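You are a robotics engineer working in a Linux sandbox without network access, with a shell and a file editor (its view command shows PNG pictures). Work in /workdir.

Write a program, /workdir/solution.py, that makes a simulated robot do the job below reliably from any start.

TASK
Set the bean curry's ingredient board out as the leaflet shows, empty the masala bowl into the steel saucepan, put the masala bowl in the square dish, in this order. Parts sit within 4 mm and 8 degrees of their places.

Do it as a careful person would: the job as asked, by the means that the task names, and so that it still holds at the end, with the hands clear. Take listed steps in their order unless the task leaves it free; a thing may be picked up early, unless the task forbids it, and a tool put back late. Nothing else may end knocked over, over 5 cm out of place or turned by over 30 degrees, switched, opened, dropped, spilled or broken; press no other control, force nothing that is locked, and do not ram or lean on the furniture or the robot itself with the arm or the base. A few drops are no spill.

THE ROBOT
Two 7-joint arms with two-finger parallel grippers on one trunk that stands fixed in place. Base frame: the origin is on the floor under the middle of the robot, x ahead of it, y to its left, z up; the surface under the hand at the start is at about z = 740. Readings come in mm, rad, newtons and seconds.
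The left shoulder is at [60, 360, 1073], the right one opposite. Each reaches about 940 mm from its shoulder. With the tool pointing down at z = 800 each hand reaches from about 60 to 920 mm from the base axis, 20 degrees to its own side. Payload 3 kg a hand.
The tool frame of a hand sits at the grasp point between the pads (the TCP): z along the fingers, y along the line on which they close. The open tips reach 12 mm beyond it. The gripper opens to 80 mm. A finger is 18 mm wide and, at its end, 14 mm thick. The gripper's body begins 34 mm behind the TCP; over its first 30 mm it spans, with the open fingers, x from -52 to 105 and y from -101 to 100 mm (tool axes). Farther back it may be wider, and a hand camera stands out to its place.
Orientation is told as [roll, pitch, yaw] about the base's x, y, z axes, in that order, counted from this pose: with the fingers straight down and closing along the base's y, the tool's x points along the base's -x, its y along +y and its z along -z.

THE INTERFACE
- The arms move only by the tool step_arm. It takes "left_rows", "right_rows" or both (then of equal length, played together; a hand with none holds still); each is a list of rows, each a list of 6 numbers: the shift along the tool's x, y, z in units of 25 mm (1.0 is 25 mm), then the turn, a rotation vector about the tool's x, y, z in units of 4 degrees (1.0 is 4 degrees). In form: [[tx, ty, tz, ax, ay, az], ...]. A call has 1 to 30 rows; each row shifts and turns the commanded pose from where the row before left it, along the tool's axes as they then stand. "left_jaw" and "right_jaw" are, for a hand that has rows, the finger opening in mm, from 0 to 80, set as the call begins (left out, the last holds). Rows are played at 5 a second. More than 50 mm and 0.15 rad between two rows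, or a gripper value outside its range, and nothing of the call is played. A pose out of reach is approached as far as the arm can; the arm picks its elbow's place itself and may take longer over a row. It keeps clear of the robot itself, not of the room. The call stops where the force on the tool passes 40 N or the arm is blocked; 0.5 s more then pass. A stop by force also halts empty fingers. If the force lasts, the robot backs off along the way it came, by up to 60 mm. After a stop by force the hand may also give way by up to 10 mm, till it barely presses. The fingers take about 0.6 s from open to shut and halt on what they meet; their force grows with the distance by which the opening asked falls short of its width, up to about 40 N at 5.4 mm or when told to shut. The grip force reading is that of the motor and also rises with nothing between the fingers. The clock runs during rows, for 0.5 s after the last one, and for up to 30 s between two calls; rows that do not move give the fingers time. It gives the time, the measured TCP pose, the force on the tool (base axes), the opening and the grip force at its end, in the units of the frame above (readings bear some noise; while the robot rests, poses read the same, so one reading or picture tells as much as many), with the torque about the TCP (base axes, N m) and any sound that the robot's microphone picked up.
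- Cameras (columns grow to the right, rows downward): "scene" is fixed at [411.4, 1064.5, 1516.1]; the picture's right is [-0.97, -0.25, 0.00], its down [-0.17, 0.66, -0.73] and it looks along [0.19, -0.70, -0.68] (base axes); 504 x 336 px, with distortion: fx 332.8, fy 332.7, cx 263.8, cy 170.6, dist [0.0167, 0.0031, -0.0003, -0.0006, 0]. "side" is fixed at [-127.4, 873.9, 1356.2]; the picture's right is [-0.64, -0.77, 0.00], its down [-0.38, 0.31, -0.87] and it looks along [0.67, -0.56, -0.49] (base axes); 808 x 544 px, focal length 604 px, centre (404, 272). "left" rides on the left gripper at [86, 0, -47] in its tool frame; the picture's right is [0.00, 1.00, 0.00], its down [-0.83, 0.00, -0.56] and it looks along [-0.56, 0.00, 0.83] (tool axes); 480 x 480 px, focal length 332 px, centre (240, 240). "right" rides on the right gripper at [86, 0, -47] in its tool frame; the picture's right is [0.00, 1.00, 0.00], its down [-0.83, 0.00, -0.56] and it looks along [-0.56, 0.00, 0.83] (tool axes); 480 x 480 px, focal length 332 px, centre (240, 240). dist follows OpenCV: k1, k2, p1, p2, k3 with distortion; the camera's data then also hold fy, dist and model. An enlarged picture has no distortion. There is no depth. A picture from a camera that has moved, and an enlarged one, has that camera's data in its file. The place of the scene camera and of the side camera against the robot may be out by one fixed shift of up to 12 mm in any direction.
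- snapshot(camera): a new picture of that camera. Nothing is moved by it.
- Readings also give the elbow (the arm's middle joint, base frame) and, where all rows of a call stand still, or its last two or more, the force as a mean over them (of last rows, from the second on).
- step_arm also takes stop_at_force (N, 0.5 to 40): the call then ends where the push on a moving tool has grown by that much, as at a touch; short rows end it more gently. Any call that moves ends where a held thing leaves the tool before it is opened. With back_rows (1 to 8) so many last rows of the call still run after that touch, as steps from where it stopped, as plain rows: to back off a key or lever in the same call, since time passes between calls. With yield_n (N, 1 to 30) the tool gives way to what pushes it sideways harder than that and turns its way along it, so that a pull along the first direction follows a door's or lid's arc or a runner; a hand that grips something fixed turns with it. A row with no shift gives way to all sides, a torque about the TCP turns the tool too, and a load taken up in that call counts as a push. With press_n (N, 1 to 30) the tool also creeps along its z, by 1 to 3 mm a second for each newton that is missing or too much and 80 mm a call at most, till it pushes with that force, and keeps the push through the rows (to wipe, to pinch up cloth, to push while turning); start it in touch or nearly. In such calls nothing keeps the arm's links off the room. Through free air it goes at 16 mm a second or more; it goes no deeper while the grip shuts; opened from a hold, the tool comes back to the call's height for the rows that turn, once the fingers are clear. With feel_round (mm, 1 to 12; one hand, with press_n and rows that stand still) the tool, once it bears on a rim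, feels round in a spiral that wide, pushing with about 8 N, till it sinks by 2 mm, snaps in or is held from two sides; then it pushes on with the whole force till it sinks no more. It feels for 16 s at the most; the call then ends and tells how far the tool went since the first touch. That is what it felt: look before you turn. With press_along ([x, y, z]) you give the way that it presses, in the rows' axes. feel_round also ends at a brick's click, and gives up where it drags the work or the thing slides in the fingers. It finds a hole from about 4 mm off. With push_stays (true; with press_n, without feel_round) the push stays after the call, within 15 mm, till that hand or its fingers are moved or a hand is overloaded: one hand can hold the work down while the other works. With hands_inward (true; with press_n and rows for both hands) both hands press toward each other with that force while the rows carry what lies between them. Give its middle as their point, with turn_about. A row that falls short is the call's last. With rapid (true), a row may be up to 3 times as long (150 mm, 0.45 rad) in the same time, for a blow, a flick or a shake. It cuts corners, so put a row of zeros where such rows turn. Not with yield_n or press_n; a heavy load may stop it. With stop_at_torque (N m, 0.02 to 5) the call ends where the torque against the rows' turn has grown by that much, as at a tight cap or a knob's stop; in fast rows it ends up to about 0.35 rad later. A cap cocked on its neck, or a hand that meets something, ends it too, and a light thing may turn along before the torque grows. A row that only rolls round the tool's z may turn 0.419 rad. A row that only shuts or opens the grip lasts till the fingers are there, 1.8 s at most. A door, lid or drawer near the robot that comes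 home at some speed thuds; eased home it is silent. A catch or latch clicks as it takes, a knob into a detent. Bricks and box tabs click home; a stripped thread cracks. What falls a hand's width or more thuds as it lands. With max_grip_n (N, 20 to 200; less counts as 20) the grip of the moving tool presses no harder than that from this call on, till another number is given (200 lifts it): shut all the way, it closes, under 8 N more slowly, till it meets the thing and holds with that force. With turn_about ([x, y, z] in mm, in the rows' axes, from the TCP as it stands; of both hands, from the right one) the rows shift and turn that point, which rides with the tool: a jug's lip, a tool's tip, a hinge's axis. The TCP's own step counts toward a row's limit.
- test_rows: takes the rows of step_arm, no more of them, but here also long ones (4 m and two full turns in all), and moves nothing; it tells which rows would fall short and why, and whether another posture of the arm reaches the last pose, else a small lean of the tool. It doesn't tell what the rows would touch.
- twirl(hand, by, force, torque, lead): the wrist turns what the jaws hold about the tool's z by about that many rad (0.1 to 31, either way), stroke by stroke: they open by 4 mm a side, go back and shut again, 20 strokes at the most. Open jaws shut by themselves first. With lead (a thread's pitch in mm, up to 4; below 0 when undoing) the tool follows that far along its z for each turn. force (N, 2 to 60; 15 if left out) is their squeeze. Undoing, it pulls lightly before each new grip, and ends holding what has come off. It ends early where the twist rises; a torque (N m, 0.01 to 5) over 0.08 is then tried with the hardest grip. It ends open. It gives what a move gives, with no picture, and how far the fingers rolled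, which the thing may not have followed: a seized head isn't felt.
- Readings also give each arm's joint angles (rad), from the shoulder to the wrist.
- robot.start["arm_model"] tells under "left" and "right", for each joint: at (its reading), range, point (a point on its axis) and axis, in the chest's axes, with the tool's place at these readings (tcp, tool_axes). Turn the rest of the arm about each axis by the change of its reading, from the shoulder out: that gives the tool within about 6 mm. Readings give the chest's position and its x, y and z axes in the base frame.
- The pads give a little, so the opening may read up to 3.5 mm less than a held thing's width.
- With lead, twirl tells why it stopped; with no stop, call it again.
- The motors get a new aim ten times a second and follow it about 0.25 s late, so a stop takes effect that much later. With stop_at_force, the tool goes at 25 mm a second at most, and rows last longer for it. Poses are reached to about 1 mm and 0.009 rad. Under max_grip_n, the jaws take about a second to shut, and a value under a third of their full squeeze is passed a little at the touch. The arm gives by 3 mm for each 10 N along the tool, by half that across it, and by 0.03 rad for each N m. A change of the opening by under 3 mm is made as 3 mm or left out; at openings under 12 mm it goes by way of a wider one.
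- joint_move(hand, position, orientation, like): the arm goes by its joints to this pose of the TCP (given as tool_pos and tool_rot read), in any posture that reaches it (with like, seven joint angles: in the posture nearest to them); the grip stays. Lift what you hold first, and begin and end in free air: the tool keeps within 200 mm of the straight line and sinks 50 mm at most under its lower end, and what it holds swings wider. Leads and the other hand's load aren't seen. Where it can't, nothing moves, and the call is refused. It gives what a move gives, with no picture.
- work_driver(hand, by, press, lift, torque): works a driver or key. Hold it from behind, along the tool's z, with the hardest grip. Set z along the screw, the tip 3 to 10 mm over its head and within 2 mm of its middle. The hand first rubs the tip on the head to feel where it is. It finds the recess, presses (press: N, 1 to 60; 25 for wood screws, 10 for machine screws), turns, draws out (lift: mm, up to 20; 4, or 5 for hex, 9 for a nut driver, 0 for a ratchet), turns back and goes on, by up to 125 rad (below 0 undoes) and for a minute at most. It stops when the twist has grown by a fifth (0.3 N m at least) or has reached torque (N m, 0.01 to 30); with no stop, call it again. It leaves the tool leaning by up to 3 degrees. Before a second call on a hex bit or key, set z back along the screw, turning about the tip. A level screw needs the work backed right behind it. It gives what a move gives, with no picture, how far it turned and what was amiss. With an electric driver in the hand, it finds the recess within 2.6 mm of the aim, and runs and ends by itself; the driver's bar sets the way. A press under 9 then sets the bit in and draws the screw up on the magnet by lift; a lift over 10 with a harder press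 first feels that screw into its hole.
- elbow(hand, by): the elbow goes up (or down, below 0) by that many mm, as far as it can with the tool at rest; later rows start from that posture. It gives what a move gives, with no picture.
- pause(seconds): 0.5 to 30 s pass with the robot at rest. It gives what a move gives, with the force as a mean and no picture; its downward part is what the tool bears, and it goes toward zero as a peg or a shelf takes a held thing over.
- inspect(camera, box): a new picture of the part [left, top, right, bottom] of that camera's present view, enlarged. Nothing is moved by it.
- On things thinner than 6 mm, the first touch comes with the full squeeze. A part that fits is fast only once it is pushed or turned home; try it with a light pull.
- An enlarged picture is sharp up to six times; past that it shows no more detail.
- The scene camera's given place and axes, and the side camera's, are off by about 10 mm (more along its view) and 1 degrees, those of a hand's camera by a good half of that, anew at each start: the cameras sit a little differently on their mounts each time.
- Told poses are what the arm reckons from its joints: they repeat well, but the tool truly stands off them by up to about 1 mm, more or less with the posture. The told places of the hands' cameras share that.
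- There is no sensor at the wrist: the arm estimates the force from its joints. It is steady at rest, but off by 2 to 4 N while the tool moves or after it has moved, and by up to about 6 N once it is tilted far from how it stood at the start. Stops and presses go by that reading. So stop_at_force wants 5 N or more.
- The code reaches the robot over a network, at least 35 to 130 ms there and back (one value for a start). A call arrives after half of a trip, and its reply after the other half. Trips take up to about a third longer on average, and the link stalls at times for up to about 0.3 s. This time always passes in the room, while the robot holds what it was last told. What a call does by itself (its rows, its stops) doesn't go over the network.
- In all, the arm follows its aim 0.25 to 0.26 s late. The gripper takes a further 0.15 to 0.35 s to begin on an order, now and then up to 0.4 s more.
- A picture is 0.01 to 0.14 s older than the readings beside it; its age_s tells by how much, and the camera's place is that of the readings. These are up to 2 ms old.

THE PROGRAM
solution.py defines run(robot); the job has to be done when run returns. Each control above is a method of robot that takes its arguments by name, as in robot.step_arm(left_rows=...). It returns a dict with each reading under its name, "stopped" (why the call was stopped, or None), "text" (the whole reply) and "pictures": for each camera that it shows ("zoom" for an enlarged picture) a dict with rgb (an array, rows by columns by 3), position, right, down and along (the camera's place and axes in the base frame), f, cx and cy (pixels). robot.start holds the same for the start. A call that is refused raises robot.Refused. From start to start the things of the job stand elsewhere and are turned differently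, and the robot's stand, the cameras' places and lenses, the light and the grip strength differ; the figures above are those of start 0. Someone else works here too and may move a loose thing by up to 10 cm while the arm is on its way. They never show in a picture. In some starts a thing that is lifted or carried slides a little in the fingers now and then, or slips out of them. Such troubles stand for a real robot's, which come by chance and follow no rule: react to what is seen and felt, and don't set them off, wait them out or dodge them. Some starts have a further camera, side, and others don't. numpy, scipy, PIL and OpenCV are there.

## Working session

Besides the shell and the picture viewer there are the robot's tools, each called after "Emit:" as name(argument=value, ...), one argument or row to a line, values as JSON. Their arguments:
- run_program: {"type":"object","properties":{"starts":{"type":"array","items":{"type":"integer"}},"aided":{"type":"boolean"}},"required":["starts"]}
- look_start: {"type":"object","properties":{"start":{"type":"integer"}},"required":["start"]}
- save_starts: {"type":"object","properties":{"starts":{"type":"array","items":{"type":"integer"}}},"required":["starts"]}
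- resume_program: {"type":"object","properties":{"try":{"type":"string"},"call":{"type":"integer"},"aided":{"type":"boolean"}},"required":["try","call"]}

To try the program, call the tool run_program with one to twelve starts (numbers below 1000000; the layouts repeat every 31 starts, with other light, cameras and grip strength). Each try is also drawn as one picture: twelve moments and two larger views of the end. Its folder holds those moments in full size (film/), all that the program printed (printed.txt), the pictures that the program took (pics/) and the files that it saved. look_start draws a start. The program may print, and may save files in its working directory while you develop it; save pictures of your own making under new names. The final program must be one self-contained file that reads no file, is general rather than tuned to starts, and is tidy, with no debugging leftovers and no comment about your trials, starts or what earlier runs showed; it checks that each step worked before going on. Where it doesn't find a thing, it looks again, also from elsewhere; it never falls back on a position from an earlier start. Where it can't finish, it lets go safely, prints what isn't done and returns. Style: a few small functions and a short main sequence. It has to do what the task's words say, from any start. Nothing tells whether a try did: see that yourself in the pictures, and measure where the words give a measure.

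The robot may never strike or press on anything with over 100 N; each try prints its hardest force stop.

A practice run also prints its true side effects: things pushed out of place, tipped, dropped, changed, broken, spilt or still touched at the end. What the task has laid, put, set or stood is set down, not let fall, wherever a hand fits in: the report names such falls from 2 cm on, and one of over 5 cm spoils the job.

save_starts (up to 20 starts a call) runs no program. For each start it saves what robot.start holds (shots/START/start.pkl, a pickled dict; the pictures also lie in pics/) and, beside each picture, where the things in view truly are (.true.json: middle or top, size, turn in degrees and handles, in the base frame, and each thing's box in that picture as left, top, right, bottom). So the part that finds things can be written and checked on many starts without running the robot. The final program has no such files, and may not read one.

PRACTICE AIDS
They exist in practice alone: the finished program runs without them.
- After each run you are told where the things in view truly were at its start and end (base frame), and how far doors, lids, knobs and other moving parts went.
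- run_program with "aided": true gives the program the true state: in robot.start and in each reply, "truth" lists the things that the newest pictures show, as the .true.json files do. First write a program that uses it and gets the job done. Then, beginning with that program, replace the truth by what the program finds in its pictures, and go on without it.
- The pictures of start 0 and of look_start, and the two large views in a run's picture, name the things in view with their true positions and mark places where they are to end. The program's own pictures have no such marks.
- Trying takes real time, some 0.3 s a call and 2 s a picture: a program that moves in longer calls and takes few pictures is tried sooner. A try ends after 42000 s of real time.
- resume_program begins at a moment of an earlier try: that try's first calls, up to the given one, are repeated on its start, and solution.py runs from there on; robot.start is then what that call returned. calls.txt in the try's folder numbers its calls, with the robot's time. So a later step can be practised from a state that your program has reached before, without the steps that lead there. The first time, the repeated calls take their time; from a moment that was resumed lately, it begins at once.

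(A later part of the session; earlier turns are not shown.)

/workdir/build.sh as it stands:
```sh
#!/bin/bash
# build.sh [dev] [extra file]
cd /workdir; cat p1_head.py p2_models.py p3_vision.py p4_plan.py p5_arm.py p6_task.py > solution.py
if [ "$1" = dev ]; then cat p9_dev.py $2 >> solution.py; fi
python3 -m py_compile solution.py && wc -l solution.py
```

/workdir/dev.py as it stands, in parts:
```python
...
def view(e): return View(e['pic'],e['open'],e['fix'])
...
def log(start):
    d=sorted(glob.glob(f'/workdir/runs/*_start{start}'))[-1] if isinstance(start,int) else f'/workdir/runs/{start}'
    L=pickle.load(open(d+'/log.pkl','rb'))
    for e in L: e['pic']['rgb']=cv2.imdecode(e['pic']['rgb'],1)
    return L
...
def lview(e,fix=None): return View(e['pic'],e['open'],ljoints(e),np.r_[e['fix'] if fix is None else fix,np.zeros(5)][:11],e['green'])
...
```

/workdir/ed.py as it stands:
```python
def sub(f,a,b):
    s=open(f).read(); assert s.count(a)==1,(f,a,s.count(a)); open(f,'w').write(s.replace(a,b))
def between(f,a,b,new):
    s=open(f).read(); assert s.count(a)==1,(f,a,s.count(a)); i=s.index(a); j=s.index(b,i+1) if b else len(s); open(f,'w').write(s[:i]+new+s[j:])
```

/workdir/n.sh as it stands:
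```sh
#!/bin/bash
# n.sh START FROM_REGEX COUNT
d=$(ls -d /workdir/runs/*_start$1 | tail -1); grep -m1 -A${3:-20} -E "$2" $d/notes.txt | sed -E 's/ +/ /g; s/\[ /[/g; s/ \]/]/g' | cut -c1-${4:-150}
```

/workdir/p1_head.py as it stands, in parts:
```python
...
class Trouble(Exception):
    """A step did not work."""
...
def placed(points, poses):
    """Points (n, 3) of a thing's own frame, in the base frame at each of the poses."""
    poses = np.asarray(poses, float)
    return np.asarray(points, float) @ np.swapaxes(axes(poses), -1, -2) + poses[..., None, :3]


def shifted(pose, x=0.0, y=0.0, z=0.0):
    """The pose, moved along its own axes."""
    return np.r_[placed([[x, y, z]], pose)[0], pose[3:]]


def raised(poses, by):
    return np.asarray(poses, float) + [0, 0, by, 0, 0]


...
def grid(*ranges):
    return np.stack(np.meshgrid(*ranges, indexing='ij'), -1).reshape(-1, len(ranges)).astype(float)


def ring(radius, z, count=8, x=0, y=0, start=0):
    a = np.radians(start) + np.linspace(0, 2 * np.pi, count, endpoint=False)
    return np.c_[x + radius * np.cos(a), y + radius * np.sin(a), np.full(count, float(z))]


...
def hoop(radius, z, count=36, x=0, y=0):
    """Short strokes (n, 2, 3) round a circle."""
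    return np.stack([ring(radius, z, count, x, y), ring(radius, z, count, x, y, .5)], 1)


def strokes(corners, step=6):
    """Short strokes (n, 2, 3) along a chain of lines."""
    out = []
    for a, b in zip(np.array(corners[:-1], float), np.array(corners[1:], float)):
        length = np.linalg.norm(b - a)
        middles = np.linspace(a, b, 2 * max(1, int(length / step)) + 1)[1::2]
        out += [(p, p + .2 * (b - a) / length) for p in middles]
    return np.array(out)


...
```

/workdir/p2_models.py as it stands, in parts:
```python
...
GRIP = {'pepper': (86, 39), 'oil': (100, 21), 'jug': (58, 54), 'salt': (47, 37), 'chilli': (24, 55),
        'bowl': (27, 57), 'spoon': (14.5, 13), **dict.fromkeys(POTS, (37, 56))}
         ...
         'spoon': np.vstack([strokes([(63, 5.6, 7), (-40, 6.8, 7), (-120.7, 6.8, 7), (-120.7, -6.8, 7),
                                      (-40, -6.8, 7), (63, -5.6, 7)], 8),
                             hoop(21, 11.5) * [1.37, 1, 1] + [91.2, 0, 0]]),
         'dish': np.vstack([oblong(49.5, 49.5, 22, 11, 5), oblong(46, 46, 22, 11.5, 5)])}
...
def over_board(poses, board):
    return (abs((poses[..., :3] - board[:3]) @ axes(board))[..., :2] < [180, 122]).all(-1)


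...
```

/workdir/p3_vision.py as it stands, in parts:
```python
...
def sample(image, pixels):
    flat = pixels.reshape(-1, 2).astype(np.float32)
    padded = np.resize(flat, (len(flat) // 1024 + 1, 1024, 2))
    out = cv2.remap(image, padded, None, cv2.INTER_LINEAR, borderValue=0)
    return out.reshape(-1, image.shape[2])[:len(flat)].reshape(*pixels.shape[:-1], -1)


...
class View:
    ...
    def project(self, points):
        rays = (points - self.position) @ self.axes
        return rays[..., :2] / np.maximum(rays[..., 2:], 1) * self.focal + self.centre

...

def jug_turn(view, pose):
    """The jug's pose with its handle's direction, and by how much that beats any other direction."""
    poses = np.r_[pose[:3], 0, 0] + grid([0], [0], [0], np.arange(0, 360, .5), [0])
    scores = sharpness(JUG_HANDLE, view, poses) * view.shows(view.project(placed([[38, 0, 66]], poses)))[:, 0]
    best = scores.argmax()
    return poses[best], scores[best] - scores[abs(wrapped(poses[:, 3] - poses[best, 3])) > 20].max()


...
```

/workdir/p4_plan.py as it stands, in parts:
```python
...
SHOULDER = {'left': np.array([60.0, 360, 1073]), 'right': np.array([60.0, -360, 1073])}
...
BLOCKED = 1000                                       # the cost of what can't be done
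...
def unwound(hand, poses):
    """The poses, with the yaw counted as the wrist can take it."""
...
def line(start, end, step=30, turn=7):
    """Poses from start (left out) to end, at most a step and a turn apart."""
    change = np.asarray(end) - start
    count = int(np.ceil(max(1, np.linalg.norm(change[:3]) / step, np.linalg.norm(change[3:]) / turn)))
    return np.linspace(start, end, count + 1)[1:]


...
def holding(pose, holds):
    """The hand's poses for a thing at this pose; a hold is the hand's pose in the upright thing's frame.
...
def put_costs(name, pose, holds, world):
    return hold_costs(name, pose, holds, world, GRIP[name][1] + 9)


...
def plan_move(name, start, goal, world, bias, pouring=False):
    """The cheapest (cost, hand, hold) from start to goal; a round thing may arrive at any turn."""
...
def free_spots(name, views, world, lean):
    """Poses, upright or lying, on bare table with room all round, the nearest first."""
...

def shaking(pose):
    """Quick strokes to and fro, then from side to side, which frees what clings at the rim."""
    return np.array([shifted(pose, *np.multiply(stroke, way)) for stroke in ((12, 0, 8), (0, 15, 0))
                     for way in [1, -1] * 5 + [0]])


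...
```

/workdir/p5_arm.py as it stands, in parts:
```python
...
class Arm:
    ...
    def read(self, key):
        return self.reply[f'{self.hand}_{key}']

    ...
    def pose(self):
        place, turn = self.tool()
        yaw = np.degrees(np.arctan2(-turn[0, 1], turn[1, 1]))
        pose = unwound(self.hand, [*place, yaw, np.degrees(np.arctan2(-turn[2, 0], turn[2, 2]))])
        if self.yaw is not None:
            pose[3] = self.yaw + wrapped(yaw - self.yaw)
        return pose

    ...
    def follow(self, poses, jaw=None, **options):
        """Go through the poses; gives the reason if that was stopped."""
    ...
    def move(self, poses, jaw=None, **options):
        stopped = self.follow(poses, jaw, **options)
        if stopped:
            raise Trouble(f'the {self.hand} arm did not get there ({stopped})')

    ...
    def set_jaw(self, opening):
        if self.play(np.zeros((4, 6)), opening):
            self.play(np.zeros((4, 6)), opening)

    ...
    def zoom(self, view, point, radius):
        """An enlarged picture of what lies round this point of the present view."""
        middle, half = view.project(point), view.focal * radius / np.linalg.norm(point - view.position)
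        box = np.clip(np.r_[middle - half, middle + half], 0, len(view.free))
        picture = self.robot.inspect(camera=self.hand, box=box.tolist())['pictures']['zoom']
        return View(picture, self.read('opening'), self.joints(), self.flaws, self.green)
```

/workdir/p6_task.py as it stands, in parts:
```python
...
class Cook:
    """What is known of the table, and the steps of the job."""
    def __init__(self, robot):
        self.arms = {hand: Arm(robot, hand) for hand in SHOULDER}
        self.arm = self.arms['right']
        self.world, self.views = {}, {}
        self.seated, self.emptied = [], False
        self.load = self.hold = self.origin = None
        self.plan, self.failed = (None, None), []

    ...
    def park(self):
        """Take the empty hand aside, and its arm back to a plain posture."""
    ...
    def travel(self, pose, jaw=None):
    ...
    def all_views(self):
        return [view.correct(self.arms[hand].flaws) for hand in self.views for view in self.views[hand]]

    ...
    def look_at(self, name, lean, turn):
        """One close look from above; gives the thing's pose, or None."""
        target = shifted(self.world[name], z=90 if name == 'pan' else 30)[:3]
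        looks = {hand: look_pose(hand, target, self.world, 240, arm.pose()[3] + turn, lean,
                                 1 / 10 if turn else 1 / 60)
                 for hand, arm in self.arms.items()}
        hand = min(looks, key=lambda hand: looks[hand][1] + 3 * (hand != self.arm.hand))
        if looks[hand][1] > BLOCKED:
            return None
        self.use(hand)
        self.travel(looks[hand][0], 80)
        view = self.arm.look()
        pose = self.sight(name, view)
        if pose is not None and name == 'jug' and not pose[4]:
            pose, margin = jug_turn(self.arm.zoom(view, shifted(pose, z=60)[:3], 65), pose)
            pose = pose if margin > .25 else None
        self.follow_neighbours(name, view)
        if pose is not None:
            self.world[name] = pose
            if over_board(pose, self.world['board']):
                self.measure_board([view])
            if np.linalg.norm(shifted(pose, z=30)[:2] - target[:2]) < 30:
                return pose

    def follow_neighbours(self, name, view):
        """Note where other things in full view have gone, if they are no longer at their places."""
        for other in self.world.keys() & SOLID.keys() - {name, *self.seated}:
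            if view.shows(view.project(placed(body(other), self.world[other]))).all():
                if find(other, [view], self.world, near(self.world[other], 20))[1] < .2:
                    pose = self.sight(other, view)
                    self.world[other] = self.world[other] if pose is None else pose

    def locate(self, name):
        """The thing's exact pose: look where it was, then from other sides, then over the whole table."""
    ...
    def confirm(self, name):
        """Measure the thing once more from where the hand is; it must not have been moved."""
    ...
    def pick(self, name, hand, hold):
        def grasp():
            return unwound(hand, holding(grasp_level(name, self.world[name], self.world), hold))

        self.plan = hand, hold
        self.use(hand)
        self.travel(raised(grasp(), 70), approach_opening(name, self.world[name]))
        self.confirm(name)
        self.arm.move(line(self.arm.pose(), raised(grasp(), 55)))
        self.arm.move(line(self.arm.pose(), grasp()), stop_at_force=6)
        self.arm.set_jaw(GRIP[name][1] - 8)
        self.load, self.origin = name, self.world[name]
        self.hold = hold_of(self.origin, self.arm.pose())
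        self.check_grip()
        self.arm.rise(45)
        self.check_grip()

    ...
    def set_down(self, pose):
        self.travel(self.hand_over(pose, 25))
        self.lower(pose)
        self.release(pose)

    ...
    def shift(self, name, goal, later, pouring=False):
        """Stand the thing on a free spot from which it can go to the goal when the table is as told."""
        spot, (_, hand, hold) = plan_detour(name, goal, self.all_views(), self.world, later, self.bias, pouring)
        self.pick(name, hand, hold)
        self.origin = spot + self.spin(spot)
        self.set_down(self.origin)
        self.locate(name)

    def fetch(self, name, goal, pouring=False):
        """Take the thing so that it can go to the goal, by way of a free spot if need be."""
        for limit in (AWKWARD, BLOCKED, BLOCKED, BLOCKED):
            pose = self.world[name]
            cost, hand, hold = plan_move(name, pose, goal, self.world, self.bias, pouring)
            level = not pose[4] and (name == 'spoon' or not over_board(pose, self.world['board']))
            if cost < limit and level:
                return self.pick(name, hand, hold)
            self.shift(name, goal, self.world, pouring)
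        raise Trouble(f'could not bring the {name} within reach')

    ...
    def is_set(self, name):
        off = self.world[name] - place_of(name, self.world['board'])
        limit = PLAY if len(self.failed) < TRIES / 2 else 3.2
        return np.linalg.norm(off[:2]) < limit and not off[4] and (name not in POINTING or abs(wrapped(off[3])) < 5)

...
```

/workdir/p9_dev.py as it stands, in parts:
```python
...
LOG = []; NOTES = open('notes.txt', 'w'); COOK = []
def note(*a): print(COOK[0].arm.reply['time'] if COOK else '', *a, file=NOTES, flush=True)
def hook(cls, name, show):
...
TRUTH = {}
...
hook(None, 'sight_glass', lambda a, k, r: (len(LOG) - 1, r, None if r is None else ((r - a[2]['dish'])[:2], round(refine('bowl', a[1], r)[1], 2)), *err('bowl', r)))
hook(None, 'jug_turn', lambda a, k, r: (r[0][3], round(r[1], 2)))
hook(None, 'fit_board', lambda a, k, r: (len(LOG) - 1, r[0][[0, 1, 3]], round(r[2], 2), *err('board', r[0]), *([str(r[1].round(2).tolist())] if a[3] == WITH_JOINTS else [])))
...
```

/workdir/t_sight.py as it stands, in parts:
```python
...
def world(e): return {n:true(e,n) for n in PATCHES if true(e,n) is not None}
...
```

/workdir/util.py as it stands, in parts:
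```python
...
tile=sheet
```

```bash
cd /workdir; cat > e1.py <<'EOF'
from ed import *
sub('p3_vision.py', "def jug_turn(view, pose):", '''def rim_light(view, pose):
    """How much lighter the rim of the spoon's bowl is than what lies inside it; its back darkens outward."""
    rim, inside = (sample(view.tint, view.project(placed(ring(radius, 11, 36) * [1.37, 1, 1] + [91.2, 0, 0], pose)))
                   for radius in (19.5, 14))
    return np.median((rim - inside)[:, 2])


def jug_turn(view, pose):''')
sub('p4_plan.py', "def shaking(pose):", '''def meeting(hand, hold):
    """The hand's pose where the spoon, standing on end, is passed from hand to hand."""
    side = np.sign(SHOULDER[hand][1])
    return np.array([520, side * (hold[2] - 7), 1060 + hold[0] * np.cos(np.radians(hold[3])), -90 * side, hold[4] - 90])


def shaking(pose):''')
sub('p6_task.py', "self.seated, self.emptied = [], False", "self.seated, self.face_down, self.emptied = [], False, False")
sub('p6_task.py', """        self.follow_neighbours(name, view)
        if pose is not None:
""", """        if pose is not None and name == 'spoon' and not over_board(pose, self.world['board']):
            self.face_down = rim_light(self.arm.zoom(view, shifted(pose, 91, z=10)[:3], 45), pose) < -.04
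        self.follow_neighbours(name, view)
        if pose is not None:
""")
sub('p6_task.py', """        self.confirm(name)
        self.arm.move(line(self.arm.pose(), raised(grasp(), 55)))""", """        if name != 'spoon' or not self.face_down:
            self.confirm(name)
        self.arm.move(line(self.arm.pose(), raised(grasp(), 55)))""")
sub('p6_task.py', """    def fetch(self, name, goal, pouring=False):""", '''    def pass_on(self, taker, hold, spot):
        """Let the other arm take the spoon from the far side and lay it down; if it misses, the spoon goes back."""
        giver, self.arm, self.load = self.arm, taker, None
        try:
            self.travel(shifted(meeting(taker.hand, hold), z=70), 40)
            taker.move(line(taker.pose(), meeting(taker.hand, hold)), stop_at_force=8)
            taker.set_jaw(GRIP['spoon'][1] - 8)
        finally:
            holder, self.arm = (taker, giver) if taker.read('grip_force') > 8 else (giver, taker)
            self.arm.set_jaw(40)
            self.arm.follow(line(self.arm.pose(), shifted(self.arm.pose(), z=70)))
            self.park()
            self.arm, self.load = holder, 'spoon'
        if holder is taker:
            self.hold, self.origin = hold, spot
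        self.set_down(self.origin)

    def turn_over(self):
        """Turn the spoon face up by passing it from hand to hand."""
        _, hand, hold = plan_move('spoon', self.world['spoon'], self.world['spoon'], self.world, self.bias)
        taker = self.arms['left' if hand == 'right' else 'right']
        next_hold = np.array([hold[0] + (65 if hold[0] < -20 else -65), 0, GRIP['spoon'][0], hold[3], 0])
        spots = free_spots('spoon', self.all_views(), self.world, 0)
        costs = [put_costs('spoon', spot, next_hold[None, None], self.world)[taker.hand].min() for spot in spots]
        if min(costs, default=BLOCKED) >= BLOCKED:
            raise Trouble('there is no room to turn the spoon over')
        self.pick('spoon', hand, hold)
        self.travel(meeting(hand, self.hold))
        self.pass_on(taker, next_hold, spots[np.argmin(costs)])
        self.locate('spoon')

    def fetch(self, name, goal, pouring=False):''')
sub('p6_task.py', """        self.locate(name)
        if not self.is_set(name):
            self.fetch""", """        self.locate(name)
        for _ in range(2):
            if name == 'spoon' and self.face_down:
                self.turn_over()
        if not self.is_set(name):
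            self.fetch""")
sub('p9_dev.py', "hook(None, 'jug_turn'", "hook(None, 'rim_light', lambda a, k, r: (len(LOG) - 1, round(float(r), 3), TRUTH.get('spoon')))\nhook(None, 'jug_turn'")
EOF
python3 e1.py; cat > x_flip.py <<'EOF'

# ---- practice only: lay the spoon face down first, and skip the other steps
_pe = Cook.persist
def flip(self):
    self.locate('spoon'); self.turn_over(); note('FLIPPED', TRUTH.get('spoon'))
    for lean, turn in ((25, 90), (15, -180)): self.look_at('spoon', lean, turn)
def pe(self, step, *a):
    if step.__name__ in ('survey', 'park'): return _pe(self, step, *a)
    if a == ('spoon',): return _pe(self, lambda: flip(self)) and _pe(self, step, *a)
    return True
Cook.persist = pe
EOF
./build.sh dev x_flip.py
```

```text
1434 solution.py
```

Emit:
run_program(
  starts=[155,141],
  aided=true,
)

```text
start 155: the program ran to its end; ended at 330 s after 206 calls; force stops 0; side effects: none; picture: runs/027_start155/film.png
truly, at the start (base frame, mm): ingredient board middle [568.0, 249.0, 749.0], turned -94.0 degrees; curry spoon middle [417.0, 578.0, 747.0], turned 94.0 degrees; oil cruet middle [758.0, 377.0, 797.0], turned -7.0 degrees; pepper grinder middle [775.0, 276.0, 795.0], turned -3.0 degrees; salt cellar middle [790.0, 546.0, 776.0], turned -102.0 degrees; tomato jug middle [797.0, 142.0, 778.0], turned -179.0 degrees; chickpea pot middle [508.0, 506.0, 765.0], turned -135.0 degrees; butter bean pot middle [542.0, 609.0, 765.0], turned -118.0 degrees; baked bean pot middle [648.0, 618.0, 765.0], turned -63.0 degrees; chilli dish middle [757.0, 471.0, 755.0], turned 178.0 degrees; masala bowl middle [654.0, -31.0, 757.0], turned 20.0 degrees; steel saucepan middle [733.0, -226.0, 795.0], turned -19.0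 degrees; saucer top [477.0, -164.0, 744.0], turned -99.0 degrees; cork mat middle [680.0, -178.0, 744.0], turned -98.0 degrees
truly, at the end (base frame, mm): ingredient board middle [568.0, 249.0, 749.0], turned -94.0 degrees; curry spoon middle [482.0, 255.0, 758.0], turned -94.0 degrees; oil cruet middle [758.0, 377.0, 797.0], turned -7.0 degrees; pepper grinder middle [775.0, 276.0, 795.0], turned -3.0 degrees; salt cellar middle [790.0, 546.0, 776.0], turned -102.0 degrees; tomato jug middle [797.0, 142.0, 778.0], turned -179.0 degrees; chickpea pot middle [508.0, 506.0, 765.0], turned -135.0 degrees; butter bean pot middle [542.0, 609.0, 765.0], turned -118.0 degrees; baked bean pot middle [648.0, 618.0, 765.0], turned -63.0 degrees; chilli dish middle [757.0, 471.0, 755.0], turned 178.0 degrees; masala bowl middle [654.0, -31.0, 757.0], turned 20.0 degrees; steel saucepan middle [733.0, -226.0, 795.0], turned -19.0 degrees; saucer top [477.0, -164.0, 744.0], turned -99.0 degrees
Trouble: the left arm did not get there (out of reach)
Done.

start 141: the program ran to its end; ended at 340 s after 212 calls; force stops 0; side effects: none; picture: runs/027_start141/film.png
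truly, at the start (base frame, mm): ingredient board middle [541.0, 5.0, 749.0], turned -92.0 degrees; curry spoon middle [600.0, 238.0, 747.0], turned 0.0 degrees; oil cruet middle [755.0, -32.0, 797.0], turned -49.0 degrees; pepper grinder middle [447.0, 415.0, 795.0], turned 87.0 degrees; salt cellar middle [850.0, 347.0, 776.0], turned 42.0 degrees; tomato jug middle [770.0, 71.0, 778.0], turned 165.0 degrees; chickpea pot middle [794.0, 159.0, 765.0], turned -82.0 degrees; butter bean pot middle [460.0, 326.0, 765.0], turned -104.0 degrees; baked bean pot middle [643.0, 313.0, 765.0], turned -75.0 degrees; chilli dish middle [599.0, 473.0, 755.0], turned 95.0 degrees; masala bowl middle [437.0, -244.0, 757.0], turned -64.0 degrees; steel saucepan middle [841.0, -371.0, 787.0], turned -15.0 degrees; saucer top [514.0, -386.0, 744.0], turned -80.0 degrees; square dish middle [514.0, -386.0, 746.0], turned -80.0 degrees; cork mat middle [702.0, -305.0, 744.0], turned -78.0 degrees
truly, at the end (base frame, mm): ingredient board middle [541.0, 5.0, 749.0], turned -92.0 degrees; curry spoon middle [456.0, 8.0, 758.0], turned -92.0 degrees; oil cruet middle [755.0, -32.0, 797.0], turned -49.0 degrees; pepper grinder middle [447.0, 415.0, 795.0], turned 87.0 degrees; salt cellar middle [850.0, 347.0, 776.0], turned 42.0 degrees; tomato jug middle [770.0, 71.0, 778.0], turned 165.0 degrees; chickpea pot middle [794.0, 159.0, 765.0], turned -82.0 degrees; butter bean pot middle [460.0, 326.0, 765.0], turned -104.0 degrees; baked bean pot middle [643.0, 313.0, 765.0], turned -75.0 degrees; chilli dish middle [599.0, 473.0, 755.0], turned 95.0 degrees; masala bowl middle [437.0, -244.0, 757.0], turned -64.0 degrees; steel saucepan middle [841.0, -371.0, 787.0], turned -15.0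 degrees; saucer top [514.0, -386.0, 744.0], turned -80.0 degrees; square dish middle [514.0, -386.0, 746.0], turned -80.0 degrees
Trouble: no longer see the spoon at the same place
Done.
```

```bash
cd /workdir && ./n.sh 155 "sight .* spoon" 50 330 | grep -v "^[0-9.]* sight\|fit_board"; ./n.sh 141 "sight .* spoon" 50 230 | grep -v "fit_board" | cut -c1-170
```

```text
136.4 rim_light 21 0.031 [417. 578. 747. 94. 0.]
148.9 pick spoon left [40. 0. 17.3 180. -28.] [40.2 -0.1 17.6 -180.2 -28.2] 11.0 15.2
190.2 lower 3.9
197.1 rim_light 24 -0.143 [520. -461. 747. 176. 177.]
197.1 FLIPPED [520. -461. 747. 176. 177.]
202.8 rim_light 26 -0.098 [520. -461. 747. 176. 177.]
212.0 rim_light 28 -0.055 [520. -461. 747. 176. 177.]
215.4 rim_light 30 -0.134 [520. -461. 747. 176. 177.]
228.1 pick spoon right [20. 0. 14.5 180. 0.] [20.1 0. 13.8 -179.9 0.1] 12.0 15.6
264.1 follow [723.1 704.9 779.5 86.1 0.] [715. 674.2 1105. 78.1 -3.8] out of reach ['left hand out of reach, approached as far as the arm can: row 7 (row 7: joint 1 at its end (1 is at the shoulder); short by 12.0 mm and 0.052 rad)']
265.0 follow [715. 674.2 1125. 78.1 -3.8] [714.7 672.8 1115. 78.1 -3.9] out of reach ['left hand out of reach, approached as far as the arm can: row 2 (row 2: joint 1 at its end (1 is at the shoulder); short by 10.0 mm and 0.0 rad)']
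265.0 reaches left [714.7 672.8 1115. 78.1 -3.9] [723.1 704.9 779.5 86.1 0.] [-164. -65. 90. 63. 65. 98. 28.]
265.0 reaches left [714.7 672.8 1115. 78.1 -3.9] [723.1 704.9 779.5 86.1 0.] [-164. -65. 90. 63. 65. 98. 28.]
265.0 reaches left [714.7 672.8 1115. 78.1 -3.9] [723.1 704.9 779.5 86.1 0.] [-164. -65. 90. 63. 65. 98. 28.]
265.0 reaches left [714.7 672.8 1115. 78.1 -3.9] [723.1 704.9 779.5 86.1 0.] [-164. -65. 90. 63. 65. 98. 28.]
272.8 reaches left [714.9 674. 1095.4 78.2 -4.] [400. 500. 1150. 0. 0.] [-162. -65. 91. 66. 64. 95. 28.]
272.8 reaches left [714.9 674. 1095.4 78.2 -4.] [400. 500. 1150. 0. 0.] [-162. -65. 91. 66. 64. 95. 28.]
278.9 follow [400. 500. 1150. 0. 0.] [399.4 497.8 1139.9 -0.2 -0.5] out of reach []
285.2 unwind [-6.8 -35.8 -12.7 140.2 -7.5 75. -15.1]
292.1 rim_light 32 0.045 [694. 635. 747. -95. 0.]
303.9 pick spoon left [-50. 0. 14.5 0. 0.] [-49.3 -0.3 15.2 -359.7 -0.3] 12.9 19.1
316.4 lower 0.7
323.4 is_set spoon [-0.3 0.3 0. 0.7]
329.5 END pepper[5.6, 120.6, 795.0, 0.0, 0.0] oil[-11.9, 96.6, 797.0, 0.0, 0.0] jug[-29.2, 162.9, 778.0, -85.0, 0.0] salt[-342.8, 116.7, 776.0, -0.0, 0.0] butter[-314.3, -47.0, 765.0, -0.0, 0.0] chickp[-123.2, -73.8, 765.0, -0.0, 0.0] chilli[-363.6, 177.1, 755.0, -0.0, 0.0] baked [-416.7, 58.1, 765.0, 0.0, 0.0] spoon[-0.5, -0.2,
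135.8 sight 20 spoon [601.9 237.3 740. -0.4 0.] T [600. 238. 747. 0. 0.] d [1.1 -0.8] ERR [1.9 -0.7 -0.4]
135.8 rim_light 21 0.076 [600. 238. 747. 0. 0.]
144.4 sight 22 spoon [601.8 237.4 740. -0.4 0.] T [600. 238. 747. 0. 0.] d [-0.1 0.2] ERR [1.8 -0.6 -0.4]
151.6 pick spoon left [-20. 0. 14.5 0. 0.] [-20.4 -0.1 14.4 0.4 -0.4] 12.7 29.4
190.4 lower 0.0
198.4 sight 23 spoon [673.7 -499.5 740. -2.2 0.] T [679. -500. 747. -2. 178.] d [-6.3 0.5] ERR [-5.3 0.5 -0.2]
198.4 rim_light 24 -0.083 [679. -500. 747. -2. 178.]
198.4 FLIPPED [679. -500. 747. -2. 178.]
204.2 sight 25 spoon [673.9 -499.7 740. -2.3 0.] T [679. -500. 747. -2. 178.] d [0.2 -0.2] ERR [-5.1 0.3 -0.3]
204.2 rim_light 26 -0.08 [679. -500. 747. -2. 178.]
213.5 sight 27 spoon [672.1 -499.5 740. 358.4 0.] T [679. -500. 747. -2. 178.] d [-1.8 0.2] ERR [-6.9 0.5 0.4]
213.5 rim_light 28 -0.008 [679. -500. 747. -2. 178.]
217.9 sight 29 spoon [676. -500.4 740. -2. 0.] T [679. -500. 747. -2. 178.] d [3.9 -1.] ERR [-3. -0.4 -0.]
217.9 rim_light 30 -0.055 [679. -500. 747. -2. 178.]
230.6 pick spoon right [-20. 0. 15.9 0. -10.] [-20.3 0. 15.2 -0.1 -10.1] 12.7 29.3
271.3 lower 1.6
279.1 sight 31 spoon [645.8 619.1 740. 358.2 0.] T [644. 619. 747. -2. 0.] d [5.8 -0.9] ERR [1.8 0.1 0.2]
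279.1 rim_light 32 0.091 [644. 619. 747. -2. 0.]
284.4 sight 33 spoon [554.1 640.8 740. 353.3 0.] T [551. 635. 747. -3. 0.] d [-91.7 21.7] ERR [3.1 5.8 -3.7]
284.4 pick TROUBLE no longer see the spoon at the same place
290.2 sight 34 spoon [552.6 635.1 740. 357. 0.] T [551. 635. 747. -3. 0.] d [-93.2 16.] ERR [1.6 0.1 -0.]
290.2 rim_light 35 0.05 [551. 635. 747. -3. 0.]
296.0 sight 36 spoon [552.8 634.7 740. -3. 0.] T [551. 635. 747. -3. 0.] d [0.2 -0.4] ERR [1.8 -0.3 -0.]
296.0 rim_light 37 0.084 [551. 635. 747. -3. 0.]
301.3 sight 38 spoon [553.4 635.2 740. 356.8 0.] T [551. 635. 747. -3. 0.] d [0.6 0.5] ERR [2.4 0.2 -0.2]
308.2 pick spoon left [20. 0. 14.5 0. 0.] [20.5 -0.1 14. -0.2 -0.] 11.5 27.2
324.1 lower 0.0
331.1 sight 41 spoon [456. 8.3 751. -91.3 0.] T [456. 8. 758. -92. 0.] d [-0.7 1.1] ERR [-0. 0.3 0.7]
331.1 is_set spoon [-0.4 0.9 0. 0.6]
340.1 END pepper[-359.5, -192.3, 795.0, 0.0, 0.0] oil[158.5, 131.2, 797.0, 0.0, 0.0] jug[-190.5, 153.3, 778.0, -103.0, 0.0] salt[-383.6, 212.9, 776.0, 0.0, 0.0] butter[-2
```

```bash
cd /workdir && cat > t_face2.py <<'EOF'
from dev import *
import re,sys
def stat(view, pose):
    rays = np.array([ring(radius, 11, 36) for radius in np.arange(12, 23, .5)]) * [1.37, 1, 1] + [91.2, 0, 0]
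    t = sample(view.tint, view.project(placed(rays.reshape(-1, 3), pose))).reshape(*rays.shape)
    red = t @ [2/3, -1/3, 1]
    out=[np.median((red[k:] - red[:-k]).max(0)) for k in (2,3,4)]
    return out
ims=[]
for d in sorted(sum((glob.glob(f'runs/{r}_*') for r in sys.argv[1:]),[])):
    T=open(d+'/notes.txt').read(); L=log(d[5:])
    for p,i,old,tr in re.findall(r'sight \d+ spoon \[([^\]]*)\].*\n[\d.]+ rim_light (\d+) (\S+) \[([^\]]*)\]',T):
        e=L[int(i)]; p=np.array(p.split(),float); v=lview(e)
        print(d[-3:],i,'DOWN' if float(tr.split()[-1])>90 else 'up  ',old,np.round(stat(v,p),3).tolist())
        ims.append(cv2.resize(e['pic']['rgb'],(200,200)))
tile(ims[:21],7,'b')
EOF
python3 t_face2.py 027
```

```text
141 21 up   0.076 [0.137, 0.128, 0.125]
141 24 DOWN -0.083 [0.046, 0.049, 0.049]
141 26 DOWN -0.08 [0.042, 0.052, 0.047]
141 28 DOWN -0.008 [0.038, 0.049, 0.057]
141 30 DOWN -0.055 [0.042, 0.05, 0.037]
141 32 up   0.091 [0.107, 0.091, 0.1]
141 35 up   0.05 [0.129, 0.13, 0.123]
141 37 up   0.084 [0.124, 0.121, 0.111]
155 21 up   0.031 [0.144, 0.122, 0.119]
155 24 DOWN -0.143 [0.05, 0.062, 0.053]
155 26 DOWN -0.098 [0.043, 0.043, 0.048]
155 28 DOWN -0.055 [0.053, 0.053, 0.037]
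155 30 DOWN -0.134 [0.043, 0.055, 0.048]
155 32 up   0.045 [0.106, 0.107, 0.091]
```

View /workdir/v/b.png

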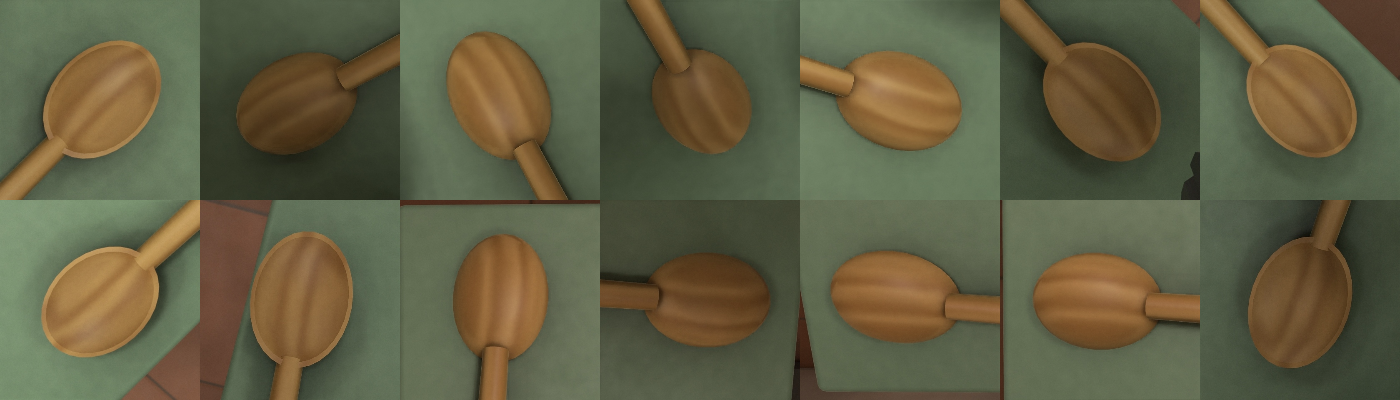

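```bash
cd /workdir && python3 - <<'EOF'
from ed import *
between('t_face2.py','def stat','ims=[]','''def stat(view, pose):
    poses = pose + grid(*[np.arange(-3, 3.1, .5)] * 2, [0], [0], [0]); out=[]
    for a,b in ((19.5,17.5),(20,18),(19.8,18.3),(19.5,18)):
        rim, inside = (sample(view.tint, view.project(placed(ring(radius, 11.5, 36) * [1.37, 1, 1] + [91.2, 0, 0], poses))) for radius in (a,b))
        out.append(np.median((rim - inside) @ [2/3,-1/3,1], 1).max())
    return out
''')
EOF
python3 t_face2.py 027
```

```text
141 21 up   0.076 [0.114, 0.117, 0.124, 0.111]
141 24 DOWN -0.083 [-0.009, -0.006, 0.002, 0.002]
141 26 DOWN -0.08 [-0.009, -0.006, 0.0, 0.0]
141 28 DOWN -0.008 [0.004, 0.011, 0.01, 0.007]
141 30 DOWN -0.055 [-0.015, -0.002, 0.002, -0.004]
141 32 up   0.091 [0.103, 0.07, 0.08, 0.072]
141 35 up   0.05 [0.109, 0.119, 0.126, 0.12]
141 37 up   0.084 [0.107, 0.106, 0.112, 0.106]
155 21 up   0.031 [0.116, 0.118, 0.119, 0.123]
155 24 DOWN -0.143 [-0.008, -0.007, -0.001, -0.003]
155 26 DOWN -0.098 [-0.017, -0.007, -0.002, -0.004]
155 28 DOWN -0.055 [0.004, 0.005, 0.006, 0.006]
155 30 DOWN -0.134 [-0.011, -0.005, -0.0, -0.006]
155 32 up   0.045 [0.044, 0.066, 0.073, 0.062]
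```

```bash
cd /workdir && cat > e1.py <<'EOF'
from ed import *
between('p3_vision.py', "def rim_light(view, pose):", "def jug_turn", '''def rim_light(view, pose):
    """How clearly the spoon's bowl shows the light rim that only its hollow side has."""
    steps = np.arange(-3, 3.1, .5)
    poses = pose + grid(steps, steps, [0], [0], [0])
    rim, inside = (sample(view.tint, view.project(placed(spoon_rim(radius)[:, 0], poses))) for radius in (19.8, 18.3))
    return np.median((rim - inside) @ [.67, -.33, 1], 1).max()


''')
sub('p1_head.py', "def strokes(corners, step=6):", '''def spoon_rim(radius):
    return hoop(radius, 11.5) * [1.37, 1, 1] + [91.2, 0, 0]


def strokes(corners, step=6):''')
sub('p2_models.py', """(-40, -6.8, 7), (63, -5.6, 7)], 8),
                             hoop(21, 11.5) * [1.37, 1, 1] + [91.2, 0, 0]]),""", """(-40, -6.8, 7), (63, -5.6, 7)], 8), spoon_rim(21)]),""")
sub('p6_task.py', "45), pose) < -.04", "45), pose) < .035")
between('p4_plan.py', "def meeting(hand, hold):", "def shaking", '''def meeting(hand, hold):
    """The hand's pose where the spoon, standing on end, is passed from hand to hand."""
    side, along = np.sign(SHOULDER[hand][1]), hold[0] * np.cos(np.radians(hold[3]))
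    return np.array([520, side * (hold[2] - 7), 1060 + along, -90 * side, hold[4] - 90])


def plan_takeover(hand, given, views, world):
    """This hand's hold on the spoon that the other one holds as given, and a spot to lay it down."""
    hold = np.array([given[0] + (65 if given[0] < -20 else -65), 0, GRIP['spoon'][0], given[3], 0])
    spots = free_spots('spoon', views, world, 0)
    costs = [put_costs('spoon', spot, hold[None, None], world)[hand].min()
             + np.linalg.norm((unwound(hand, holding(spot, hold)) - meeting(hand, hold))[:4] / [100, 100, 100, 40])
             for spot in spots]
    if min(costs, default=BLOCKED) >= BLOCKED:
        raise Trouble('there is no room to turn the spoon over')
    return hold, spots[np.argmin(costs)]


''')
between('p6_task.py', "        next_hold = np.array([hold[0]", "        self.locate('spoon')\n\n    def fetch", '''        takeover = plan_takeover(taker.hand, hold, self.all_views(), self.world)
        self.pick('spoon', hand, hold)
        self.travel(meeting(hand, self.hold))
        self.pass_on(taker, *takeover)
''')
EOF
python3 e1.py; cat > x_flip.py <<'EOF'

# ---- practice only: lay the spoon face down first, and skip the last steps
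_pe = Cook.persist
def flip(self):
    self.locate('spoon'); self.turn_over(); note('FLIPPED', TRUTH.get('spoon'))
    self.face_down or note('NOT SEEN')
    self.look_at('spoon', 15, -180)
    self.turn_over(); self.turn_over() if self.arm.hand == 'left' and 0 else None
def pe(self, step, *a):
    if step.__name__ in ('survey', 'park'): return _pe(self, step, *a)
    if a == ('spoon',): return _pe(self, lambda: flip(self)) and _pe(self, step, *a)
    return True
Cook.persist = pe
EOF
./build.sh dev x_flip.py; awk 'length>120' p1_head.py p2_models.py p3_vision.py p4_plan.py p5_arm.py p6_task.py
```

```text
1448 solution.py
```

Emit:
run_program(
  starts=[161,163,172,176],
  aided=true,
)

```text
start 161: the program ran to its end; ended at 349 s after 204 calls; force stops 0; side effects: none; picture: runs/028_start161/film.png
truly, at the start (base frame, mm): ingredient board middle [594.0, 151.0, 749.0], turned -90.0 degrees; curry spoon middle [534.0, 404.0, 747.0], turned -3.0 degrees; oil cruet middle [802.0, 53.0, 797.0], turned -63.0 degrees; pepper grinder middle [530.0, 588.0, 795.0], turned 99.0 degrees; salt cellar middle [803.0, 592.0, 776.0], turned 177.0 degrees; tomato jug middle [816.0, 294.0, 778.0], turned 61.0 degrees; chickpea pot middle [567.0, 671.0, 765.0], turned 138.0 degrees; butter bean pot middle [509.0, 509.0, 765.0], turned -79.0 degrees; baked bean pot middle [769.0, 410.0, 765.0], turned 48.0 degrees; chilli dish middle [666.0, 507.0, 755.0], turned -89.0 degrees; masala bowl middle [516.0, -92.0, 757.0], turned 152.0 degrees; steel saucepan middle [736.0, -250.0, 790.0], turned -8.0 degrees; saucer top [483.0, -225.0, 744.0], turned -116.0 degrees; cork mat middle [659.0, -146.0, 744.0], turned -84.0 degrees; square dish middle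 [483.0, -225.0, 746.0], turned -116.0 degrees
truly, at the end (base frame, mm): ingredient board middle [594.0, 151.0, 749.0], turned -90.0 degrees; curry spoon middle [509.0, 150.0, 758.0], turned -90.0 degrees; oil cruet middle [802.0, 53.0, 797.0], turned -63.0 degrees; pepper grinder middle [530.0, 588.0, 795.0], turned 99.0 degrees; salt cellar middle [803.0, 592.0, 776.0], turned 177.0 degrees; tomato jug middle [816.0, 294.0, 778.0], turned 61.0 degrees; chickpea pot middle [567.0, 671.0, 765.0], turned 138.0 degrees; butter bean pot middle [509.0, 509.0, 765.0], turned -79.0 degrees; baked bean pot middle [769.0, 410.0, 765.0], turned 48.0 degrees; chilli dish middle [666.0, 507.0, 755.0], turned -89.0 degrees; masala bowl middle [516.0, -92.0, 757.0], turned 152.0 degrees; steel saucepan middle [736.0, -250.0, 790.0], turned -8.0 degrees; saucer top [483.0, -225.0, 744.0], turned -116.0 degrees
Trouble: no longer see the spoon at the same place
Done.

start 163: the program ran to its end; ended at 316 s after 193 calls; force stops 0; side effects: none; picture: runs/028_start163/film.png
truly, at the start (base frame, mm): ingredient board middle [676.0, -61.0, 749.0], turned -89.0 degrees; curry spoon middle [688.0, 170.0, 747.0], turned -3.0 degrees; oil cruet middle [857.0, 412.0, 797.0], turned -77.0 degrees; pepper grinder middle [888.0, 194.0, 795.0], turned -134.0 degrees; salt cellar middle [866.0, 19.0, 776.0], turned -168.0 degrees; tomato jug middle [898.0, -89.0, 778.0], turned -160.0 degrees; chickpea pot middle [688.0, 462.0, 765.0], turned -36.0 degrees; butter bean pot middle [542.0, 257.0, 765.0], turned -9.0 degrees; baked bean pot middle [836.0, 302.0, 765.0], turned -4.0 degrees; chilli dish middle [681.0, 328.0, 755.0], turned -15.0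 degrees; masala bowl middle [553.0, -346.0, 757.0], turned -113.0 degrees; steel saucepan middle [864.0, -492.0, 788.0], turned -74.0 degrees; saucer top [565.0, -466.0, 744.0], turned -96.0 degrees
truly, at the end (base frame, mm): ingredient board middle [676.0, -61.0, 749.0], turned -89.0 degrees; curry spoon middle [590.0, -64.0, 758.0], turned -88.0 degrees; oil cruet middle [857.0, 412.0, 797.0], turned -77.0 degrees; pepper grinder middle [888.0, 194.0, 795.0], turned -134.0 degrees; salt cellar middle [866.0, 19.0, 776.0], turned -168.0 degrees; tomato jug middle [898.0, -89.0, 778.0], turned -160.0 degrees; chickpea pot middle [688.0, 462.0, 765.0], turned -36.0 degrees; butter bean pot middle [542.0, 257.0, 765.0], turned -9.0 degrees; baked bean pot middle [836.0, 302.0, 765.0], turned -4.0 degrees; chilli dish middle [681.0, 328.0, 755.0], turned -15.0 degrees; masala bowl middle [553.0, -346.0, 757.0], turned -113.0 degrees; steel saucepan middle [864.0, -492.0, 788.0], turned -74.0 degrees; saucer top [565.0, -466.0, 744.0], turned -96.0 degrees; square dish middle [565.0, -466.0, 746.0], turned -96.0 degrees
Done.

start 172: the program ran to its end; ended at 305 s after 190 calls; force stops 0; side effects: none; picture: runs/028_start172/film.png
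truly, at the start (base frame, mm): ingredient board middle [541.0, 5.0, 749.0], turned -92.0 degrees; curry spoon middle [600.0, 238.0, 747.0], turned 0.0 degrees; oil cruet middle [755.0, -32.0, 797.0], turned -49.0 degrees; pepper grinder middle [447.0, 415.0, 795.0], turned 87.0 degrees; salt cellar middle [850.0, 347.0, 776.0], turned 42.0 degrees; tomato jug middle [770.0, 71.0, 778.0], turned 165.0 degrees; chickpea pot middle [794.0, 159.0, 765.0], turned -82.0 degrees; butter bean pot middle [460.0, 326.0, 765.0], turned -104.0 degrees; baked bean pot middle [643.0, 313.0, 765.0], turned -75.0 degrees; chilli dish middle [599.0, 473.0, 755.0], turned 95.0 degrees; masala bowl middle [437.0, -244.0, 757.0], turned -64.0 degrees; steel saucepan middle [841.0, -371.0, 787.0], turned -15.0 degrees; saucer top [514.0, -386.0, 744.0], turned -80.0 degrees; square dish middle [514.0, -386.0, 746.0], turned -80.0 degrees; cork mat middle [703.0, -305.0, 744.0], turned -78.0 degrees
truly, at the end (base frame, mm): ingredient board middle [541.0, 5.0, 749.0], turned -92.0 degrees; curry spoon middle [455.0, 7.0, 758.0], turned -92.0 degrees; oil cruet middle [755.0, -32.0, 797.0], turned -49.0 degrees; pepper grinder middle [447.0, 415.0, 795.0], turned 87.0 degrees; salt cellar middle [850.0, 347.0, 776.0], turned 42.0 degrees; tomato jug middle [770.0, 71.0, 778.0], turned 165.0 degrees; chickpea pot middle [794.0, 159.0, 765.0], turned -82.0 degrees; butter bean pot middle [460.0, 326.0, 765.0], turned -104.0 degrees; baked bean pot middle [643.0, 313.0, 765.0], turned -75.0 degrees; chilli dish middle [599.0, 473.0, 755.0], turned 95.0 degrees; masala bowl middle [437.0, -244.0, 757.0], turned -64.0 degrees; steel saucepan middle [841.0, -371.0, 787.0], turned -15.0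 degrees; saucer top [514.0, -386.0, 744.0], turned -80.0 degrees; square dish middle [514.0, -386.0, 746.0], turned -80.0 degrees
Done.

start 176: the program ran to its end; ended at 172 s after 127 calls; force stops 0; side effects: none; picture: runs/028_start176/film.png
truly, at the start (base frame, mm): ingredient board middle [586.0, -40.0, 749.0], turned -90.0 degrees; curry spoon middle [563.0, 219.0, 747.0], turned -19.0 degrees; oil cruet middle [816.0, -216.0, 797.0], turned 8.0 degrees; pepper grinder middle [611.0, 452.0, 795.0], turned 69.0 degrees; salt cellar middle [704.0, 376.0, 776.0], turned 136.0 degrees; tomato jug middle [769.0, -93.0, 778.0], turned -173.0 degrees; chickpea pot middle [472.0, 488.0, 765.0], turned -33.0 degrees; butter bean pot middle [738.0, 260.0, 765.0], turned -174.0 degrees; baked bean pot middle [537.0, 341.0, 765.0], turned -57.0 degrees; chilli dish middle [439.0, 345.0, 755.0], turned -148.0 degrees; masala bowl middle [476.0, -281.0, 757.0], turned 15.0 degrees; steel saucepan middle [724.0, -427.0, 795.0], turned -22.0 degrees; saucer top [486.0, -421.0, 744.0], turned -82.0 degrees
truly, at the end (base frame, mm): ingredient board middle [586.0, -40.0, 749.0], turned -90.0 degrees; curry spoon middle [563.0, 219.0, 747.0], turned -19.0 degrees; oil cruet middle [816.0, -216.0, 797.0], turned 8.0 degrees; pepper grinder middle [611.0, 452.0, 795.0], turned 69.0 degrees; salt cellar middle [704.0, 376.0, 776.0], turned 136.0 degrees; tomato jug middle [769.0, -93.0, 778.0], turned -173.0 degrees; chickpea pot middle [472.0, 488.0, 765.0], turned -33.0 degrees; butter bean pot middle [738.0, 260.0, 765.0], turned -174.0 degrees; baked bean pot middle [537.0, 341.0, 765.0], turned -57.0 degrees; chilli dish middle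 [439.0, 345.0, 755.0], turned -148.0 degrees; masala bowl middle [476.0, -281.0, 757.0], turned 15.0 degrees; steel saucepan middle [724.0, -427.0, 795.0], turned -22.0 degrees; saucer top [486.0, -421.0, 744.0], turned -82.0 degrees; square dish middle [486.0, -421.0, 746.0], turned -82.0 degrees
Trouble: there is no room to turn the spoon over
Trouble: there is no room to turn the spoon over
Trouble: there is no room to turn the spoon over
Trouble: there is no room to turn the spoon over
Trouble: there is no room to turn the spoon over
Trouble: there is no room to turn the spoon over
Not done: set out the spoon, empty the masala bowl, put the bowl in the dish
```

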